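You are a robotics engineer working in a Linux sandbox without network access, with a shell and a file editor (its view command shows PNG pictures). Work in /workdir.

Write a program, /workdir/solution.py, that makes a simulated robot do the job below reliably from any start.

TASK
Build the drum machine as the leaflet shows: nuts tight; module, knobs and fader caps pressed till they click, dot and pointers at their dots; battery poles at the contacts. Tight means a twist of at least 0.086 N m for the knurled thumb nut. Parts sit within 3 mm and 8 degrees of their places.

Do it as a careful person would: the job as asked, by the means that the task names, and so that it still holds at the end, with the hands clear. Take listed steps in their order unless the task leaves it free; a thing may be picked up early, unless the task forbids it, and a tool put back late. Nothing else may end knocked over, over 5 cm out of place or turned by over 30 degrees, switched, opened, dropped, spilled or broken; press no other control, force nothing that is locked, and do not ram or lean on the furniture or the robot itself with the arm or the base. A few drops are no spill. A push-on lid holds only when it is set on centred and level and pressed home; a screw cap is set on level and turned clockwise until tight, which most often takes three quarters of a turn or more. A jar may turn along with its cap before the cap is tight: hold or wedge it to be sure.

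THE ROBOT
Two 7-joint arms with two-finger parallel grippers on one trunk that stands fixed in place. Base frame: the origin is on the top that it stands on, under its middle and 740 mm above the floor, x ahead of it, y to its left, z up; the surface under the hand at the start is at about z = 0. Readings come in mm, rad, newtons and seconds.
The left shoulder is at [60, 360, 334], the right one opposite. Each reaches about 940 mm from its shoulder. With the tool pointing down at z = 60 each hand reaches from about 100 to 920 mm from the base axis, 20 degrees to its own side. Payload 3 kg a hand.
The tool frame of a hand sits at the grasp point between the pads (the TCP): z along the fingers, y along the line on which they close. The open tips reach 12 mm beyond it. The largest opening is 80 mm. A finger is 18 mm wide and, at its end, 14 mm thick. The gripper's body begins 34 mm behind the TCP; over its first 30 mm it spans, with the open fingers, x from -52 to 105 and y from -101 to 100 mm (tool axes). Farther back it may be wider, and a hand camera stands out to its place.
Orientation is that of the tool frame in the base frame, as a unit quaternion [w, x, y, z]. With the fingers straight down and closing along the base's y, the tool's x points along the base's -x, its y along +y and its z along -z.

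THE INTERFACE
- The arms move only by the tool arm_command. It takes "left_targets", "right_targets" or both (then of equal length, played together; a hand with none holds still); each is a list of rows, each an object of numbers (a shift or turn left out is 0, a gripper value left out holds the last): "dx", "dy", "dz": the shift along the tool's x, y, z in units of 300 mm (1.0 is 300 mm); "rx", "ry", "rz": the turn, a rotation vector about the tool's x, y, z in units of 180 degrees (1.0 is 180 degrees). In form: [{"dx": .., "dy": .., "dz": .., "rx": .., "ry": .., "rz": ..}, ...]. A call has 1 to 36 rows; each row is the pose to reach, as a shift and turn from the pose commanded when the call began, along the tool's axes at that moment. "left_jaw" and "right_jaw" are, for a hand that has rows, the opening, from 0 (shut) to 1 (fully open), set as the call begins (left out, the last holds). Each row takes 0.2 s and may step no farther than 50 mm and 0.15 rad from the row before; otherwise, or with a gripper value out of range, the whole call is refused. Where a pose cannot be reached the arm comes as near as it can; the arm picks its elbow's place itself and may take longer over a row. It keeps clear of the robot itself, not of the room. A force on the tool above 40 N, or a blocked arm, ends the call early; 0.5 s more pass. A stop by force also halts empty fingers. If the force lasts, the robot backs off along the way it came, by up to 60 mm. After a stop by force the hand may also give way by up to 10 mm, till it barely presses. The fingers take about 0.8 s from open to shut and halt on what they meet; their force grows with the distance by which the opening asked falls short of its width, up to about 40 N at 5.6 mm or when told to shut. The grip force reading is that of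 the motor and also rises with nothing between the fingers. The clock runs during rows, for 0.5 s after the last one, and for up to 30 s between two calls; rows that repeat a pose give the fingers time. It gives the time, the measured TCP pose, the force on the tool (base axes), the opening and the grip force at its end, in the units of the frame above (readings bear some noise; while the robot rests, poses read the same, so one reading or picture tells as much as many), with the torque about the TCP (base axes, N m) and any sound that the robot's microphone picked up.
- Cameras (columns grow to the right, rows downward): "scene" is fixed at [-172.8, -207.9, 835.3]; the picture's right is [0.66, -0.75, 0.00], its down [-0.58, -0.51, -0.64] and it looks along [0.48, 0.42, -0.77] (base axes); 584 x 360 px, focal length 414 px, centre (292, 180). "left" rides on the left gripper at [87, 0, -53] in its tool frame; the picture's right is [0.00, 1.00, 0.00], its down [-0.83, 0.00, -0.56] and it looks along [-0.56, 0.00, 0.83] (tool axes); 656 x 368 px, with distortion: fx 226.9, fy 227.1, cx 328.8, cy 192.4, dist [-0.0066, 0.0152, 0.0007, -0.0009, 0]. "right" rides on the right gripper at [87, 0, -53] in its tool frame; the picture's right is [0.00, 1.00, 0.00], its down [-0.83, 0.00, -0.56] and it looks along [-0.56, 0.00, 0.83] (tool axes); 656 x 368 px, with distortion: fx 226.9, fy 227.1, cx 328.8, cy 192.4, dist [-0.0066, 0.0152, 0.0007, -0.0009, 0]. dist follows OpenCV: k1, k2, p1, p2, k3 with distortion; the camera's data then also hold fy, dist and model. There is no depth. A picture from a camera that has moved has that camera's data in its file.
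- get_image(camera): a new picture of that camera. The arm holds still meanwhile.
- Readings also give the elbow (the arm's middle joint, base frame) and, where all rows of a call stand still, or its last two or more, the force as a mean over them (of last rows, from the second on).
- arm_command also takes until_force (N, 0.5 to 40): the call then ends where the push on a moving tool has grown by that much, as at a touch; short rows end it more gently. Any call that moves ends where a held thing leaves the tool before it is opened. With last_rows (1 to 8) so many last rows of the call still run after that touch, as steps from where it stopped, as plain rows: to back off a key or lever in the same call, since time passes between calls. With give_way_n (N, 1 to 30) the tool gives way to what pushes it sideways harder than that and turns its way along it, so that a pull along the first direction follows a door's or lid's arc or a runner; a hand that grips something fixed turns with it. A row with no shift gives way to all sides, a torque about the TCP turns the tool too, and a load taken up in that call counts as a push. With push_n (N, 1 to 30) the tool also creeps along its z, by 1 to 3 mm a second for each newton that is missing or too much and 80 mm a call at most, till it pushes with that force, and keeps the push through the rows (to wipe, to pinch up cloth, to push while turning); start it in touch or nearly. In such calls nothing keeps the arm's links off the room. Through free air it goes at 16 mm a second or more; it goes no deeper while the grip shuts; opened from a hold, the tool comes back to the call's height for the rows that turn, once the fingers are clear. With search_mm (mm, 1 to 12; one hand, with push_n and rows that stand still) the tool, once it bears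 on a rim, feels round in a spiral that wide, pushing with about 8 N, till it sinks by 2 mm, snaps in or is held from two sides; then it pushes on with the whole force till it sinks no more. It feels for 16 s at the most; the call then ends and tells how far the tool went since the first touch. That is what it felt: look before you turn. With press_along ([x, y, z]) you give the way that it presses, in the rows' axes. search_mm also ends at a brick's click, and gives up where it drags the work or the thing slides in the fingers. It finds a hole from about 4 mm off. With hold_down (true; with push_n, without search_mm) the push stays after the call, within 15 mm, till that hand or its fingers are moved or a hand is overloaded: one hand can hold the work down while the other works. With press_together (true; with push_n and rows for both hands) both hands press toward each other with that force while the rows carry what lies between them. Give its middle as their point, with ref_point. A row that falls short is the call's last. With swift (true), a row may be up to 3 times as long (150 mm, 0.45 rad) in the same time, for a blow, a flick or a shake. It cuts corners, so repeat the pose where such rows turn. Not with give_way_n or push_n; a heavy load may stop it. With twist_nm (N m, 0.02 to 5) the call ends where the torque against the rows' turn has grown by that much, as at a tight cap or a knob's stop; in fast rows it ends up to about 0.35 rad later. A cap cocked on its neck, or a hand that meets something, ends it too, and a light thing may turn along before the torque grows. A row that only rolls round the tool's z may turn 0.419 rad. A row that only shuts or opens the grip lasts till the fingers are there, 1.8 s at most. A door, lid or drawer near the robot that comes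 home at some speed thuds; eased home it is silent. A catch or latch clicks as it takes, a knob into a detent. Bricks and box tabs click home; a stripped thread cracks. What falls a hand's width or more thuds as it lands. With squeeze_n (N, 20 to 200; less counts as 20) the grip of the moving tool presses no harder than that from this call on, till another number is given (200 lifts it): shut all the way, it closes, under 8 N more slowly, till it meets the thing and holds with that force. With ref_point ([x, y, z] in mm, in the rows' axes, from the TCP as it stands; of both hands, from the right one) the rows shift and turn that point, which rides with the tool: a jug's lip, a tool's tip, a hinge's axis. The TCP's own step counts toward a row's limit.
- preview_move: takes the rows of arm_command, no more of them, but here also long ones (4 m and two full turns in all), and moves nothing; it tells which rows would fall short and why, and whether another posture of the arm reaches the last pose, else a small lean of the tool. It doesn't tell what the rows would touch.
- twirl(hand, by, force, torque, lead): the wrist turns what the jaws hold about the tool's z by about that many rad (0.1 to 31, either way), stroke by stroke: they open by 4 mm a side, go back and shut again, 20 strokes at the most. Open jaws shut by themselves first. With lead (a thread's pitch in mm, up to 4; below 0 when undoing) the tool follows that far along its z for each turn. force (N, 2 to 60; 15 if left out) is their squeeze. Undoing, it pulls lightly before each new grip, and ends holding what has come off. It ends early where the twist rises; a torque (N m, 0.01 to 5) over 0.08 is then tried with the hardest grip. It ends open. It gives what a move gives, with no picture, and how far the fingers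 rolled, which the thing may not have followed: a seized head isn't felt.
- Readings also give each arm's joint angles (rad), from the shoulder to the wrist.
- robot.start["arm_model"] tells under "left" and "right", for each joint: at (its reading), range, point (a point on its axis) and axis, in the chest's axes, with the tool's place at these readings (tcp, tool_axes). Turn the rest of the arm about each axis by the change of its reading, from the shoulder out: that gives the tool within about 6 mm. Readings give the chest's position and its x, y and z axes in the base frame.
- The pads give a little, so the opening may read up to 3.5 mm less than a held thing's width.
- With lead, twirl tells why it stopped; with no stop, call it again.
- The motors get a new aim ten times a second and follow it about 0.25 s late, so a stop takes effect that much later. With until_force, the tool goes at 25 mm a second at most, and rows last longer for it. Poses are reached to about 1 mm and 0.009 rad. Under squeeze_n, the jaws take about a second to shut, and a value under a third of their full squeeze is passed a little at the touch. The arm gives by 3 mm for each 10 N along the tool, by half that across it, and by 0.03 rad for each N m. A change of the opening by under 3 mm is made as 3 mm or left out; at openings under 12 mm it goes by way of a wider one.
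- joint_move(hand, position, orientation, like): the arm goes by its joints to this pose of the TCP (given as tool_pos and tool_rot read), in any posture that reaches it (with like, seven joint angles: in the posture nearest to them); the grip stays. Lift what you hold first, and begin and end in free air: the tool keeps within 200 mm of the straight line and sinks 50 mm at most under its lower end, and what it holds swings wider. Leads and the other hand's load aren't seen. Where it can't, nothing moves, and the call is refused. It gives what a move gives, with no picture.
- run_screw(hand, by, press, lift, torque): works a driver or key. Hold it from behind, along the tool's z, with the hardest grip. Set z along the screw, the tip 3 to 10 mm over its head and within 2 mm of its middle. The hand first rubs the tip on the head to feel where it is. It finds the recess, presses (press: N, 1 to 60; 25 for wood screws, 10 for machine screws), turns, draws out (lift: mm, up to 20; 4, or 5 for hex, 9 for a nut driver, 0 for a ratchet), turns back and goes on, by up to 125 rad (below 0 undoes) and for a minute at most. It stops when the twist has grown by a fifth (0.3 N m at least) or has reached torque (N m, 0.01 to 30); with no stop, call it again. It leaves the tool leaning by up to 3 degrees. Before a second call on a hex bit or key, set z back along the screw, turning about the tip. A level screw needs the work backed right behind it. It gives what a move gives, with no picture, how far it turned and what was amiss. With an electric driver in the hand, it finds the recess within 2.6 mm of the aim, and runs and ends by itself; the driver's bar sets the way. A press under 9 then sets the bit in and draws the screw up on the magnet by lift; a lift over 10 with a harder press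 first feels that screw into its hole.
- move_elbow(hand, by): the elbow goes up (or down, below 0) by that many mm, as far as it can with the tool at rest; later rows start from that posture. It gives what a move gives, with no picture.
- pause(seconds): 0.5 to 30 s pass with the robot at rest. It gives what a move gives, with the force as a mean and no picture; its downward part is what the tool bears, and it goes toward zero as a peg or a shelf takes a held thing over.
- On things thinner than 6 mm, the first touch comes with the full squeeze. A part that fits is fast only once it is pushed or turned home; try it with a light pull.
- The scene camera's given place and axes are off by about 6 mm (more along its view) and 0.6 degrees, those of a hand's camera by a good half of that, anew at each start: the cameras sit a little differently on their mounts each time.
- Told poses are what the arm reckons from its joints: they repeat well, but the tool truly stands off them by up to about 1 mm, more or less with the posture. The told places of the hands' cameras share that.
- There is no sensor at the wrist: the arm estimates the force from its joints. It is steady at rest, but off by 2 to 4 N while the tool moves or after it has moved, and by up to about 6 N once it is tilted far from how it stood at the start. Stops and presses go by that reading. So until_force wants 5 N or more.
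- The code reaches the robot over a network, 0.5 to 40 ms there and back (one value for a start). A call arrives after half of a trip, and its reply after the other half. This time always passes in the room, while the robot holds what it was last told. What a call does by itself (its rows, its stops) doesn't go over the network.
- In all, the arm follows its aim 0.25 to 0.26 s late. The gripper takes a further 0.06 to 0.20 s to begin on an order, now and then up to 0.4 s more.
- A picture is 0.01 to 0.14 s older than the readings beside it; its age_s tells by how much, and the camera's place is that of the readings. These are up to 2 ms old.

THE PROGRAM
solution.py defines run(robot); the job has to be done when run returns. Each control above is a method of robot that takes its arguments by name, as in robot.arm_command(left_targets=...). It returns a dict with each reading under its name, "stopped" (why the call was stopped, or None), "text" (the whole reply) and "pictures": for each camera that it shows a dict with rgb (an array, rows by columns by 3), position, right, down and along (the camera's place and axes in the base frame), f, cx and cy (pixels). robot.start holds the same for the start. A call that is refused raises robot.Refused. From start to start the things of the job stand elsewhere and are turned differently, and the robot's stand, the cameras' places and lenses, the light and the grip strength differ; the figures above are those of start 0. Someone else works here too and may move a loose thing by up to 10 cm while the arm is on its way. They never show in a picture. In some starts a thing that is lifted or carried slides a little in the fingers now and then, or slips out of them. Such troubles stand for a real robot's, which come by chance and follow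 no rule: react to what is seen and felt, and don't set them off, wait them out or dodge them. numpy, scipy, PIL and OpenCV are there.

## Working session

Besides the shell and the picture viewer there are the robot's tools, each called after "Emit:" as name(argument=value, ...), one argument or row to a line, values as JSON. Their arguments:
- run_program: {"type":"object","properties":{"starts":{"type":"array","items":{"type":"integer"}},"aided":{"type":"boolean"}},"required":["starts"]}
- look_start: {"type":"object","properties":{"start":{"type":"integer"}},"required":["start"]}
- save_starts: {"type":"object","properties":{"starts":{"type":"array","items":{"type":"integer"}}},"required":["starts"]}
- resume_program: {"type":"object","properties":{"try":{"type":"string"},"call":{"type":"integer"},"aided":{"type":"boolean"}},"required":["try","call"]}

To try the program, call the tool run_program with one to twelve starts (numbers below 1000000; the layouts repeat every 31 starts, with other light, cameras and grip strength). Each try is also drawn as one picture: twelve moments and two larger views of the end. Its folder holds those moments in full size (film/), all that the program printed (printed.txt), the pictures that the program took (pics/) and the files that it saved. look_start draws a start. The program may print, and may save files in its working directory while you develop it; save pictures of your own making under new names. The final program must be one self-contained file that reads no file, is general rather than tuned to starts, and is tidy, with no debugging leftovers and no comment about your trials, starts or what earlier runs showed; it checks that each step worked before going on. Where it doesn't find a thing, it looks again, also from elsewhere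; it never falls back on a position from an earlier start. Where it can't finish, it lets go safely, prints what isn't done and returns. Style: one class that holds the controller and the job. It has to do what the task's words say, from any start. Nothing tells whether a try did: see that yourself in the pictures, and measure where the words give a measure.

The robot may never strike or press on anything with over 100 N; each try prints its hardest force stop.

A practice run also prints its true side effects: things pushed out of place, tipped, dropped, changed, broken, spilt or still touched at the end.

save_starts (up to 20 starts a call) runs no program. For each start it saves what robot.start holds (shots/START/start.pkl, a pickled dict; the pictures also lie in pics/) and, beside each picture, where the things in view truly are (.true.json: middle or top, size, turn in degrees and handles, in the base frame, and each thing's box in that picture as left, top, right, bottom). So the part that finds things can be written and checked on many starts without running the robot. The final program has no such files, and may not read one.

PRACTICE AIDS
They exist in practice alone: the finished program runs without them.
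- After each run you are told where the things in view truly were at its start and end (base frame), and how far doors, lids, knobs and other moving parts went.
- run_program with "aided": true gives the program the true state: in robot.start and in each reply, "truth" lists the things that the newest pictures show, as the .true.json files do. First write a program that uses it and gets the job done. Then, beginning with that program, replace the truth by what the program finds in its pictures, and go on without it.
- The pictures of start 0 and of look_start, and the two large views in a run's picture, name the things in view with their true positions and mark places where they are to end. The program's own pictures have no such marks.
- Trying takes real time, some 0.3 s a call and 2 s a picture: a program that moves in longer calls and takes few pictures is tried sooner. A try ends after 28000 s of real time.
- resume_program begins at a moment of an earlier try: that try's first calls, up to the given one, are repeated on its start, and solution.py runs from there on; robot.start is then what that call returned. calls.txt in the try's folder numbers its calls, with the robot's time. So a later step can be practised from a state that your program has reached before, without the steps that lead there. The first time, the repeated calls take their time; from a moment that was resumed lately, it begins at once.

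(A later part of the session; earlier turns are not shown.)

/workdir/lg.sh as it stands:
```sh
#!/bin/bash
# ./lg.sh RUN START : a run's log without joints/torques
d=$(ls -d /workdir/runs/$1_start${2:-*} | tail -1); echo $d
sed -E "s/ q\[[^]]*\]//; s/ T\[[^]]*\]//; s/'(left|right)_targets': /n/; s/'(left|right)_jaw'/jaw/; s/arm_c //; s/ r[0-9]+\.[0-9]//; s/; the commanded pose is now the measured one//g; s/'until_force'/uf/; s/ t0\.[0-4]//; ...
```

```bash
cd /workdir && ./lg.sh 046 155 | awk '/^STEP 6/{f=1} /^STEP 7/{f=0} f' | sed -E "s/@.*//" | cut -c1-150 | grep -v "^ fit [12] [6]" | head -60; grep -n "STOP" runs/046_start155/log.txt | grep -v "as much as was asked\|torque asked" | cut -c1-300
```

```text
STEP 6 pad blue t304 real 383 call 191
 HOVER right [477.31 -61.24 -0. ] y30.0 grip [0. 0. 23.] y180.0 t0.0 w 42 cost 1.1
 #192 joint r {} -> [477.5 -61.5 97.8] y-150.1 F[0.1, 0.1, -0.7] w32.6 g0.0 t309 
 #193 r {n1} -> [477.5 -61.4 97.7] y-150.2 F[0.0, 0.3, -0.7] w32.6 g0.1 t309 
 #194 pic 48 right hover pad
 fit 1 3 [477.31 -60.16 0. ] y23.5 d [0. 0.08 0. 0. 0. -1.51] 61 0.95
 HOVER left [477.31 -60.16 0. ] y23.5 grip [0. 1.87 17.6 ] y-90.0 t12.0 w 42 cost 2.8
 #195 joint r {} -> [499.9 -348.5 484.6] y93.9 F[0.0, -0.6, 0.1] w32.6 g0.0 t315 
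 #196 joint r {} -> [303.7 -773.7 686.8] y-54.5 t6.8 F[0.0, -0.1, -0.1] w32.6 g0.0 t318 
 #197 joint l {} -> [557. 235.6 358.4] y-26.3 F[1.3, 1.3, 2.2] w55.7 g0.0 t320 
 #198 joint l {} -> [470.4 -43.7 92.6] y-66.3 t11.8 F[1.3, -0.5, 1.2] w55.7 g0.1 t322 
 #199 l {n1} -> [470.5 -43.7 92.9] y-66.2 t11.9 F[1.4, -0.3, 1.0] w55.7 g0.1 t323 
 #200 pic 49 left hover pad
 fit 1 3 [477.62 -62.27 0. ] y23.9 d [0.3 -0.11 0. 0. 0. 1.45] 64 1.0
 #201 l {uf: 12, n4, jaw: 42.0} -> [477.2 -60.4 17.7] y-66.2 t11.9 F[1.5, 0.2, 2.6] w41.7 g0.1 t327 
 #202 l {'squeeze_n': 200, n1, jaw: 0.0} -> [477.2 -60.5 17.5] y-66.2 t11.9 F[1.6, -0.2, 2.6] w31.2 g37.6 t328 
 #203 pic 50 left grasp pad
 fit 1 2 [478.34 -60.49 1.47] y23.9 d [0.5 0.21 -0.01 0. 0. 0. ] 24 0.73
 HELD [-1.05 0.45 16.03] y-90.1 t11.9
 #204 l {n2} -> [470.4 -46.3 92.3] y-66.2 t11.9 F[2.3, -0.3, 0.7] w31.2 g38.1 t329 
RELAY left pad
 #205 joint l {} -> [493.4 -26. 91.4] y-66.9 t12.0 F[1.6, 0.0, 2.0] w31.2 g38.1 t330 
 #206 l {n1} -> [493.1 -26.1 91.3] y-66.9 t11.9 F[1.6, -0.2, 2.1] w31.2 g38.1 t331 
 #207 pic 51 left setdown
 #208 l {uf: 12, n2} -> [497.2 -36.1 36.5] y-66.9 t12.0 F[0.4, -1.1, 0.4] w31.2 g37.8 t334 
 #209 l {uf: 8, n10} -> [498.6 -39.9 17.4] y-66.9 t12.0 F[0.5, -0.9, 2.3] w31.2 g38.1 t336 STOP stopped in row 10 (left hand): TOUCH 
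 #210 l {n1, jaw: 39.2} -> [498.6 -39.8 17.2] y-66.9 t11.9 F[0.6, -1.3, 1.8] w39.2 g0.1 t337 
 #211 l {n5} -> [491.8 -24.5 97.5] y-66.9 t12.0 F[0.9, -1.4, 2.1] w39.2 g0.1 t338 
 HOVER right [499.74 -39.91 0. ] y23.3 grip [0. 0. 23.] y-0.0 t0.0 w 42 cost 0.4
 #212 joint l {} -> [441.6 253.9 334.7] y-25.9 F[0.7, -0.4, 1.3] w39.2 g0.1 t341 
 #213 joint l {} -> [307.1 777.3 683.3] y54.3 t7.0 F[-0.1, -0.5, 2.7] w39.2 g0.1 t344 
 #214 joint r {} -> [518.9 -246.6 306.8] y2.1 F[0.6, -2.4, -0.9] w32.6 g0.1 t347 
 #215 joint r {} -> [500. -39.6 98.3] y23.0 F[-1.0, -1.6, 1.7] w32.6 g0.0 t349 
 #216 r {n1} -> [499.9 -40.3 97.6] y23.3 F[-0.5, -0.6, 0.9] w32.6 g0.0 t349 
 #217 pic 52 right hover pad
 fit 1 3 [499.22 -39.93 0. ] y23.9 d [0.48 -0.02 0. 0. 0. 1.61] 64 1.0
 #218 r {uf: 12, n4, jaw: 42.0} -> [499.6 -40. 22.9] y23.8 F[-0.3, -1.1, 3.1] w41.6 g0.1 t353 
 #219 r {'squeeze_n': 200, n1, jaw: 0.0} -> [499.8 -39.9 23.6] y23.8 F[-0.1, -1.0, 3.6] w27.6 g38.6 t354 STOP stopped in row 1 (right hand): the force
 #220 pic 53 right grasp pad
 fit 1 2 [498.51 -39.96 1.15] y23.9 d [-0.15 -0.07 0.28 0. 0. 0. ] 25 0.83
 HELD [1.2 -0.47 22.45] y-0.1
 #221 r {n2} -> [499.3 -40.4 97.6] y23.8 F[0.4, -2.1, -0.9] w27.5 g38.2 t355
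 #222 joint l {} -> [292.7 757.9 699.9] y54.2 t6.9 F[1.1, -0.7, -0.4] w39.2 g0.1 t357
 #223 joint r {} -> [282.5 265.6 98.5] y85.1 F[0.4, -1.8, -1.2] w27.5 g37.9 t359
 #224 r {n1} -> [256.6 281.7 97.8] y89.5 F[-0.2, -2.1, 0.5] w27.5 g38.2 t360
 #225 r {n1} -> [256.2 282.3 97.7] y89.5 F[0.1, -2.3, 0.2] w27.5 g37.9 t362
 #226 pic 54 right seat pad
 fit 1 2 [255.73 281.19 77.92] y89.6 d [0. -0. 0.68 0. 0. 0. ] 15 0.5
 HOLD pad [0. -0. 2.68 0. -0. 0. ]
 fit 2 3 [319.73 281.28 0. ] y-90.2 d [-0. 0.15 0. 0. 0. -0.01] 190 0.9
 #227 r {uf: 12, n3} -> [256.1 283. 59.7] y89.5 F[-0.5, -3.1, 1.3] w27.5 g38.2 t364
 #228 r {uf: 9, n4} -> [256.1 283.1 55.3] y89.4 F[-0.6, -4.2, 6.2] w27.5 g38.3 t365
 INSERTED pad foot-rest 2.1 off [-0.05 0.37 7.57 0.19 -0.04 -0.31]
TROUBLE attempt the pad does not go into its seat 
 #229 r {n4} -> [256.3 282.5 94.2] y89.5 F[-1.1, -0.5, -1.8] w27.5 g38.3 t367
 #230 r {n4} -> [324.5 213.3 140.6] y89.5 F[-0.6, 0.3, -0.7] w27.5 g37.7 t368
STEP 6 pad blue t368 real 442 call 230
 #231 joint r {} -> [275.4 266.2 107.1] y89.5 F[1.0, -0.9, -0.8] w27.5 g38.2 t369
 #232 r {n1} -> [256.6 282.7 94.8] y89.5 F[0.6, -2.5, 0.0] w27.5 g38.1 t370
 #233 r {n1} -> [256.4 282.5 94.8] y89.5 F[0.7, -2.1, 0.0] w27.5 g37.2 t370
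363:  #219 arm_c r {'squeeze_n': 200, 'right_targets': 1, 'right_jaw': 0.0} -> [499.8 -39.9  23.6] y23.8 t0.2 F[-0.1, -1.0, 3.6] T[0.07, 0.14, 0.0] w27.6 g38.6 q[ 0.62  0.56  0.01  2.2  -0.02  0.38  0.23] t354 r1.0 STOP stopped in row 1 (right hand): the force on the tool passed its limit at 40 N (t
1105:  #669 arm_c r {'push_n': 8, 'search_mm': 3, 'right_targets': 3} -> [308.5 365.8  55.1] y88.9 t0.1 F[1.2, -3.5, 0.3] T[0.09, 0.11, 0.04] w12.6 g37.9 q[ 1.21  1.07  0.04  1.11 -0.05  0.96 -0.29] t1207 r10.1 STOP stopped in row 3 (right hand): it sank and bears again, or is held from two sides; t
```

```bash
cd /workdir && cat build.sh && wc -l src/*.py
```

```text
#!/bin/bash
# ./build.sh            -> final solution.py ; ./build.sh dev/x.py -> practice build with logging
cd /workdir
if [ -z "$1" ]; then cat src/[0-9]*.py > solution.py; else cat src/[0-9]*.py dev/base.py "$@" > solution.py; fi
cat src/[0-9]*.py > tmp/core.py
python3 -m py_compile solution.py && wc -l solution.py
   181 src/00_head.py
    69 src/10_geom.py
    80 src/20_kin.py
    75 src/25_room.py
    69 src/30_motion.py
   236 src/35_travel.py
   166 src/40_vision.py
    61 src/45_case.py
   232 src/48_find.py
    84 src/50_survey.py
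   200 src/55_plan.py
   158 src/60_watch.py
   187 src/65_handle.py
   153 src/68_stray.py
   205 src/70_job.py
     3 src/99_run.py
  2159 total
```

```bash
cd /workdir && cat src/65_handle.py
```

```text
    # ------------------------------------------------------------------ handling

    def _close_by(self, hand, pose):
        """Whether a hand is about straight over a pose."""
        change = self._between(self.aim[hand], self._raised(pose, self.aim[hand][2, 3] - pose[2, 3]))
        return np.linalg.norm(change[:3]) < 20 and np.linalg.norm(change[3:]) < 12

    def _hover(self, pick):
        """Brings a hand over a part and measures it; tells whether it can be taken as planned."""
        part = pick.part
        view = self._view_from(pick)
        self._update(view)
        if not any(part is other for other in self.loose):
            return False
        if not self._measure(view, part):
            self.barred.append(pick)
            return False
        return bool(self._close_by(pick.hand, part.pose @ pick.grip)
                    and self._pick(pick.hand, part, pick.grip, pick.opening, slack=SLACK))

    def _grasp(self, pick):
        """Shuts a hand on the part under it, and finds how that sits in the fingers."""
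        hand, part = pick.hand, pick.part
        grip = part.pose @ pick.grip
        sight = part.pose[:3, 3] - self._apply(self.aim[hand], CAMERA)
        self._line(hand, self._raised(grip, self.aim[hand][2, 3] - grip[2, 3] - 8), grip,
                   opening=pick.opening, until_force=12)
        part.measured = False
        self._expect_at(hand, grip)
        width = self._jaws(hand, 0, squeeze_n=200)
        if not 7 < width < pick.opening - 2.5:
            raise self.Trouble(f"the fingers did not shut on the {part.kind}")
        part.astray |= part.kind == "pad" and width > self._span("pad", pick.grip) + 1.5
        if not part.astray:
            part.pose = self._centred(self._snap(hand), part.kind, part.pose, sight)
        self._forget(part)
        self.held[hand] = SimpleNamespace(thing=part, pose=np.linalg.inv(self._tool(hand)) @ part.pose, width=width, tries=0)

    def _centred(self, view, kind, pose, sight):
        """The pose of a part that the fingers have shut on, given the line of sight on which it was seen before."""
        across = view.tool[:3, 1]
        middle = self._apply(pose, (*HANDLE, 0) if kind == "plate" else (0, 0, 0))
        pose = self._shifted(pose, *(across * (across @ (view.tool[:3, 3] - middle))))
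        ways = [(sight / np.linalg.norm(sight), np.arange(-2.5, 3, 0.5)), (across, (-0.5, 0, 0.5))]
        fit = self._locate(view, kind, pose, ways, 64 * (kind == "knob"))
        return fit.pose if fit.share > SURE else pose

    def _pick_up(self, pick):
        hand = pick.hand
        with self._trying(hand, pick.pose):
            self._grasp(pick)
        self._line(hand, self._raised(self.aim[hand], pick.pose[2, 3] - self.aim[hand][2, 3]), rest=0)

    def _check_hold(self, view):
        """Follows a part that has slid down or turned in the fingers."""
        held = self.held[view.camera]
        kind = held.thing.kind
        ways = [(np.eye(3)[2], np.arange(-9, 2.5, 0.5)), (view.tool[:3, 1], (-0.5, 0, 0.5))]
        fits = [self._locate(view, kind, view.tool @ self._pose(pitch=swing) @ held.pose, ways, 120 * (kind == "knob"))
                for swing in (range(-30, 31, 10) if kind == "plate" else [0])]
        fit = max(fits, key=lambda fit: fit.matched)
        if fit.share > SURE:
            held.pose = np.linalg.inv(view.tool) @ fit.pose

    def _let_go(self, hand, free):
        """Opens the fingers by so much and draws them straight up."""
        self.held[hand] = None
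        self._jaws(hand, self.state[hand + "_width"] + free)
        self._draw_up(hand)

    def _draw_up(self, hand):
        self.aim[hand] = self._tool(hand)
        height = CARRY_HEIGHT + 22 - self.aim[hand][2, 3]
        if height > 5:
            self._line(hand, self._raised(self.aim[hand], max(height, 30)), rest=2)
            self.aim[hand] = self._tool(hand)

    def _set_down(self, hand, spots):
        """Sets what a hand holds on the table, in the handiest of some poses."""
        held = self.held[hand]
        poses = [spot @ np.linalg.inv(held.pose) for spot in spots]
        goals = [(self._dip(hand, pose, 0.0, held.width + 10, (), self._joints(hand), SLACK), pose) for pose in poses]
        for goal, pose in sorted((pair for pair in goals if pair[0]), key=lambda pair: pair[0].cost):
            self._update(self._view_from(goal))
            if self._dip(hand, pose, 0.0, held.width + 10, (), slack=SLACK):
                self._line(hand, self._raised(pose, 20), until_force=12, rest=0)
                self._expect_at(hand, self._raised(pose, 20))
                self._line(hand, self._raised(pose, -1), step=2.5, until_force=8)
                held.thing.pose = self._tool(hand) @ held.pose
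                held.thing.pose = self._standing(held.thing)
                self.loose.append(held.thing)
                return self._let_go(hand, 8.0)
        raise self.Trouble(f"there is no room to set the {held.thing.kind} down")

    def _put_aside(self, hand, lean=0.0):
        """Sets what a hand holds down at a free place: upright, or if it has fallen, with the tool at some lean."""
        held = self.held[hand]
        spots = []
        for yaw in range(0, 360, 45):
            pose = self._down(0, 0, 0, yaw, lean) if held.thing.astray else self._pose(yaw=yaw) @ np.linalg.inv(held.pose)
            lying = pose @ held.pose
            lowest = min(self._apply(lying, self._corners(*SOLIDS[held.thing.kind]))[:, 2].min(),
                         self._apply(pose, self._finger_points(held.width / 2))[:, 2].min() - 2.5,
                         (self._apply(pose, HAND_SPHERES[:, :3])[:, 2] - HAND_SPHERES[:, 3]).min() - 5)
            spots += [self._shifted(lying, *(spot[:2, 3] - lying[:2, 3]), -lowest * held.thing.astray)
                      for spot in self._spots(held.thing, self._yaw(lying), [hand])]
        self._set_down(hand, spots)

    def _in_case(self, hand):
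        """The pose of what a hand holds, in the case's frame."""
        return np.linalg.inv(self.case.pose) @ self._tool(hand) @ self.held[hand].pose

    def _insert(self, hand, step, grip):
        """Lowers the part in a hand onto its seat, feeling for the way in if it bears on a rim."""
        def sunk():
            return self.clicked and way.push or self._in_case(hand)[2, 3] < rest + 1.8

        way = HANDLING[step.kind]
        rest = way.rest + 3.0 * self._crowded(step, grip)
        pose = self._seat(step) @ grip
        over = self._shifted(pose, z=way.entry + 4 - step.seat[2])
        with self._trying(hand, self.aim[hand]):
            self._line(hand, self._shifted(pose, z=self.aim[hand][2, 3] - pose[2, 3] - 2), over, until_force=12)
            self._expect_at(hand, over)
        if step.kind != "pad":
            self._align(hand, over)
        self.clicked, self.run = False, 0.0
        self._line(hand, self._shifted(self.aim[hand], z=rest - 0.7 - way.entry - 4), step=2.5, until_force=9)
        if not sunk() and step.kind not in ("pad", "plate"):
            self._play(hand, [self.aim[hand]] * 3, push_n=8, search_mm=3)
        if not sunk():
            raise self.Trouble(f"the {step.kind} does not go into its seat")

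    def _point(self, hand):
        """Turns the knob in a hand on its shaft till it points at its dot."""
        for allowed in (1.2, 1.5, 2.5, 4.0):
            self._check_hold(self._snap(hand))
            askew = self._yaw(self._in_case(hand))
            if abs(askew) < allowed:
                return
            knob = self.aim[hand] @ self.held[hand].pose
            self._line(hand, knob @ self._pose(yaw=-askew) @ np.linalg.inv(self.held[hand].pose), rest=2)
        raise self.Trouble("the knob does not turn to its dot")

    def _press(self, hand, step):
        """Presses the part in a hand till it clicks."""
        for more in (0, 3, 6):
            if not self.clicked:
                self._play(hand, [self.aim[hand]] * 10, push_n=HANDLING[step.kind].push + more)
        if not self.clicked:
            self._misgive(f"the {step.kind} does not click")

    def _roll(self, hand, place, yaw, turn, opening=None, wait=0, **options):
        """Rolls a hand at a place by a turn that ends at a yaw, after some rows' wait for the jaws."""
        count = int(abs(turn) / 23.5) + 1
        rows = [self._down(*place, yaw + turn * (row / count - 1)) for row in range(1, count + 1)]
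        self._play(hand, [self.aim[hand]] * wait + rows, opening, **options)
        self._expect_at(hand, rows[-1])

    def _screw(self, hand, step):
        """Runs the nut in a hand down its stud in strokes of the wrist, and tightens it."""
        back, on = self._stroke(hand, self._joints(hand))
        if back + on < 45:
            raise self.Trouble("the wrist has no room to turn the nut")
        end = self._yaw(self.aim[hand]) - on
        nut = self._tool(hand) @ self.held[hand].pose
        axis = (*nut[:2, 3], self._seat(step)[2, 3] + HANDLING["nut"].tips + TIP + 2)
        opening = SOLIDS["nut"][0][0] + HANDLING["nut"].free
        self.held[hand] = None
        self._jaws(hand, opening)
        self._line(hand, self._down(*axis, end + on), rest=0)
        turn = on
        while self.run < FREE_RUN:
            self._roll(hand, axis, end, -turn, 0, 2, squeeze_n=20)
            if self.state[hand + "_width"] < 10:
                raise self.Trouble("the nut is not on its stud")
            self.run += turn
            turn = np.clip(FREE_RUN - self.run, 30, back + on) if self.run < FREE_RUN else min(back + on, 150)
            self._roll(hand, axis, end + turn, turn, opening, 1)
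        for _ in range(int(1500 / turn)):
            self._call("twirl", hand=hand, by=np.radians(turn), torque=NUT_TORQUE, lead=PITCH)
            self.aim[hand] = self._tool(hand)
            if "torque asked" in self.state["text"]:
                return
            self._line(hand, self._down(*axis, end + turn), opening=opening, rest=0)
        raise self.Trouble("the nut does not get tight")
```

```bash
cd /workdir && cat src/70_job.py src/99_run.py
```

```text
    # ------------------------------------------------------------------ the job

    def _fetch(self, step):
        """Takes up a part for a step, in a grip that can bring it to its seat; gives the hand."""
        sort = self._sort(step)
        for _ in range(16):
            if all(part.doubts for part in self._of_sort(sort, self.loose)):
                self._search(sort)
            parts = self._of_sort(sort, self.loose)
            if not parts:
                raise self.Trouble(f"no {step.colour} {step.kind} is to be seen")
            parts = [part for part in parts if part.doubts == min(other.doubts for other in parts)]
            strays = [part for part in parts if part.astray or self._aloft(part)]
            if strays:
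                self._right(strays[0])
                continue
            seatings = {hand: self._seatings(hand, step) for hand in HANDS}
            if not any(seatings.values()):
                self._relent()
                raise self.Trouble(f"neither hand reaches the {step.kind}'s seat")
            plan = self._plan(parts, step, seatings)
            if not plan or plan.cost > FLIP:
                plan = self._cheapest([plan, self._relay_plan(parts, step, seatings)])
            if not plan:
                self._look_closer(parts)
                raise self.Trouble(f"neither hand can bring the {step.kind} to its seat")
            hand = plan.pick.hand
            if step.kind == "plate" and plan.spot is None and self.gauged != hand:
                if self._gauge(plan.seating, step):
                    self._review(hand)
                    self.gauged = hand
            elif self._hover(plan.pick):
                self._pick_up(plan.pick)
                if plan.spot is None:
                    return hand
                self._set_down(hand, [plan.spot])
        raise self.Trouble(f"the {step.kind} is not where it is seen")

    def _gauge(self, seating, step):
        """Measures the case with an empty hand from over a seat; gives the picture if the hand is still over it."""
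        view = self._view_from(seating)
        return self._track_case(view) and self._close_by(seating.hand, self._seat(step) @ seating.grip) and view

    def _review(self, hand):
        """After a fall, makes sure that the parts which lie loose in the case are still in their seats."""
        steps = [step for step in self.done if self.shaken and not HANDLING[step.kind].push]
        for view in self._circle([hand], self.case.pose, 3) if steps else []:
            steps = [step for step in steps if not self._sits(view, step)]
        self.shaken = False
        self.done = [step for step in self.done if step not in steps]
        if steps:
            raise self.Trouble(f"the {steps[0].kind} has been knocked out of its seat")

    def _deliver(self, hand, step):
        """Brings the part in a hand over its seat; gives the tool's pose on the part as it is to sit.

        The plate hides the case from the camera, so for it the case has to be gauged beforehand.
        """
        held = self.held[hand]
        held.tries += 1
        for _ in range(4):
            ready = held.tries <= 2 and (self.gauged == hand if step.kind == "plate" else not held.thing.astray)
            seating = ready and self._cheapest(self._seatings(hand, step))
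            if not seating:
                self._put_aside(hand)
                raise self.Trouble(f"the {step.kind} has to be taken anew")
            turn = seating.grip @ held.pose
            view = self._view_from(seating)
            self._check_hold(view)
            grip = turn @ np.linalg.inv(held.pose)
            if step.kind == "plate" or self._track_case(view, self._hulls(step.kind, view.tool @ held.pose)):
                if self._close_by(hand, self._seat(step) @ grip):
                    return grip
        raise self.Trouble(f"the {step.kind} does not come over its seat")

    def _regrip(self, step):
        """Takes hold again of a part that was left on its seat; gives the hand."""
        seating = self._cheapest(seating for hand in HANDS for seating in self._seatings(hand, step))
        view = seating and self._gauge(seating, step)
        if not view:
            self._relent()
            raise self.Trouble(f"no hand comes over the {step.kind}")
        pose = self._on_seat(view, step)
        if pose is None:
            self.placed = None
            raise self.Trouble(f"the {step.kind} has left its seat")
        vars(seating).update(part=self._thing(*self._sort(step), pose),
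                             opening=self._span(step.kind, seating.grip) + HANDLING[step.kind].free)
        self._grasp(seating)
        return seating.hand

    def _relent(self):
        """Lets the hands come closer to things, and in the end try again what has failed."""
        self.leeway = min(self.leeway + 2, 6)
        self.berth -= 4
        if self.berth < ROBOT_GAP - 8:
            self.berth, self.barred = ROBOT_GAP, []

    def _misgive(self, reason):
        """Has a part's last work done again; if that changes nothing, says so and leaves it be."""
        self.misgivings += 1
        if self.misgivings <= 2:
            raise self.Trouble(reason)
        print(f"Not sure: {reason}.")

    def _sits(self, view, step):
        pose = self._on_seat(view, step)
        miss = np.full(6, np.inf) if pose is None else self._between(self._seat(step), pose)
        return np.linalg.norm(miss[:3]) < 4 and abs(miss[5]) < 8

    def _verify(self, hand, step):
        """Checks in a picture that a step's part sits as it should."""
        view = self._snap(hand)
        if not ((step.kind == "plate" or self._track_case(view)) and self._sits(view, step)):
            self._misgive(f"the {step.kind} does not sit right")

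    def _arrange(self):
        """Puts those pads first that a hand can hardly set in without a finger on the next seat in the row."""
        def rank(step):
            costs = [seating.cost for hand in HANDS if step.kind == "pad" for seating in self._seatings(hand, step)
                     if abs(seating.grip[0, 1]) < 0.5]
            return list(HANDLING).index(step.kind), -max(min(costs, default=np.inf), FLIP / 2)

        self.steps.sort(key=rank)

    def _undone(self):
        return [step for step in self.steps if step not in self.done]

    def _attempt(self):
        """Does what is left of the next step."""
        step = self._undone()[0]
        way = HANDLING[step.kind]
        hand = next((hand for hand in HANDS if self.held[hand]), None)
        if self.placed:
            hand = self._regrip(step)
            if not way.push and step.kind != "nut":
                self.placed = None
                self._draw_up(hand)
        if not self.placed:
            hand = hand or self._fetch(step)
            self._insert(hand, step, self._deliver(hand, step))
            self.placed = step
        if step.kind == "knob" and not self.clicked:
            self._point(hand)
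        if way.push:
            self._press(hand, step)
        if step.kind == "nut":
            self._screw(hand, step)
        self._let_go(hand, way.free)
        self._verify(hand, step)
        self.done.append(step)

    def _recover(self):
        """Gets the hands up and free after some trouble, and looks for what has slipped out of them."""
        self.gauged = None
        for hand in HANDS:
            if self._tool(hand)[2, 3] < CARRY_HEIGHT and (self.placed or not self.held[hand]):
                self.aim[hand] = self._tool(hand)
                self._let_go(hand, 5.0)
            self._draw_up(hand)
            with suppress(self.Trouble):
                self._back_off(hand)
        lost, self.lost = self.lost, None
        if lost and not self.placed:
            self._search(self._sort(lost.thing), [(lost.hand, *self._tool(lost.hand)[:2, 3], 300.0)])

    def _complete(self, action):
        """Tries something till it works, and recovers in between."""
        for attempt in range(ATTEMPTS):
            try:
                if attempt:
                    self._recover()
                return action()
            except self.Trouble:
                if attempt == ATTEMPTS - 1:
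                    raise

    def _withdraw(self):
        """Sets down what is still held and takes the hands up and away."""
        for hand in HANDS:
            if self.held[hand] and self.placed:
                self._let_go(hand, 5.0)
            self._draw_up(hand)
            if self.held[hand]:
                self._put_aside(hand)
            if self.case:
                self._park(hand, self.case.pose[:3, 3])

    def build(self):
        """Does the whole job, or as much of it as it can."""
        try:
            self._complete(self._survey)
            self._arrange()
            while self._undone():
                self._complete(self._attempt)
                self.barred, self.leeway, self.berth = [], 0.0, ROBOT_GAP
                self.placed, self.misgivings = None, 0
        except self.Trouble as trouble:
            print(f"Stopped: {trouble}.")
            print("Not done:", ", ".join(f"{step.colour} {step.kind}" for step in self._undone()))
        try:
            self._withdraw()
        except self.Trouble as trouble:
            print(f"The hands could not be taken away: {trouble}.")

def run(robot):
    DrumMachineBuilder(robot).build()
```

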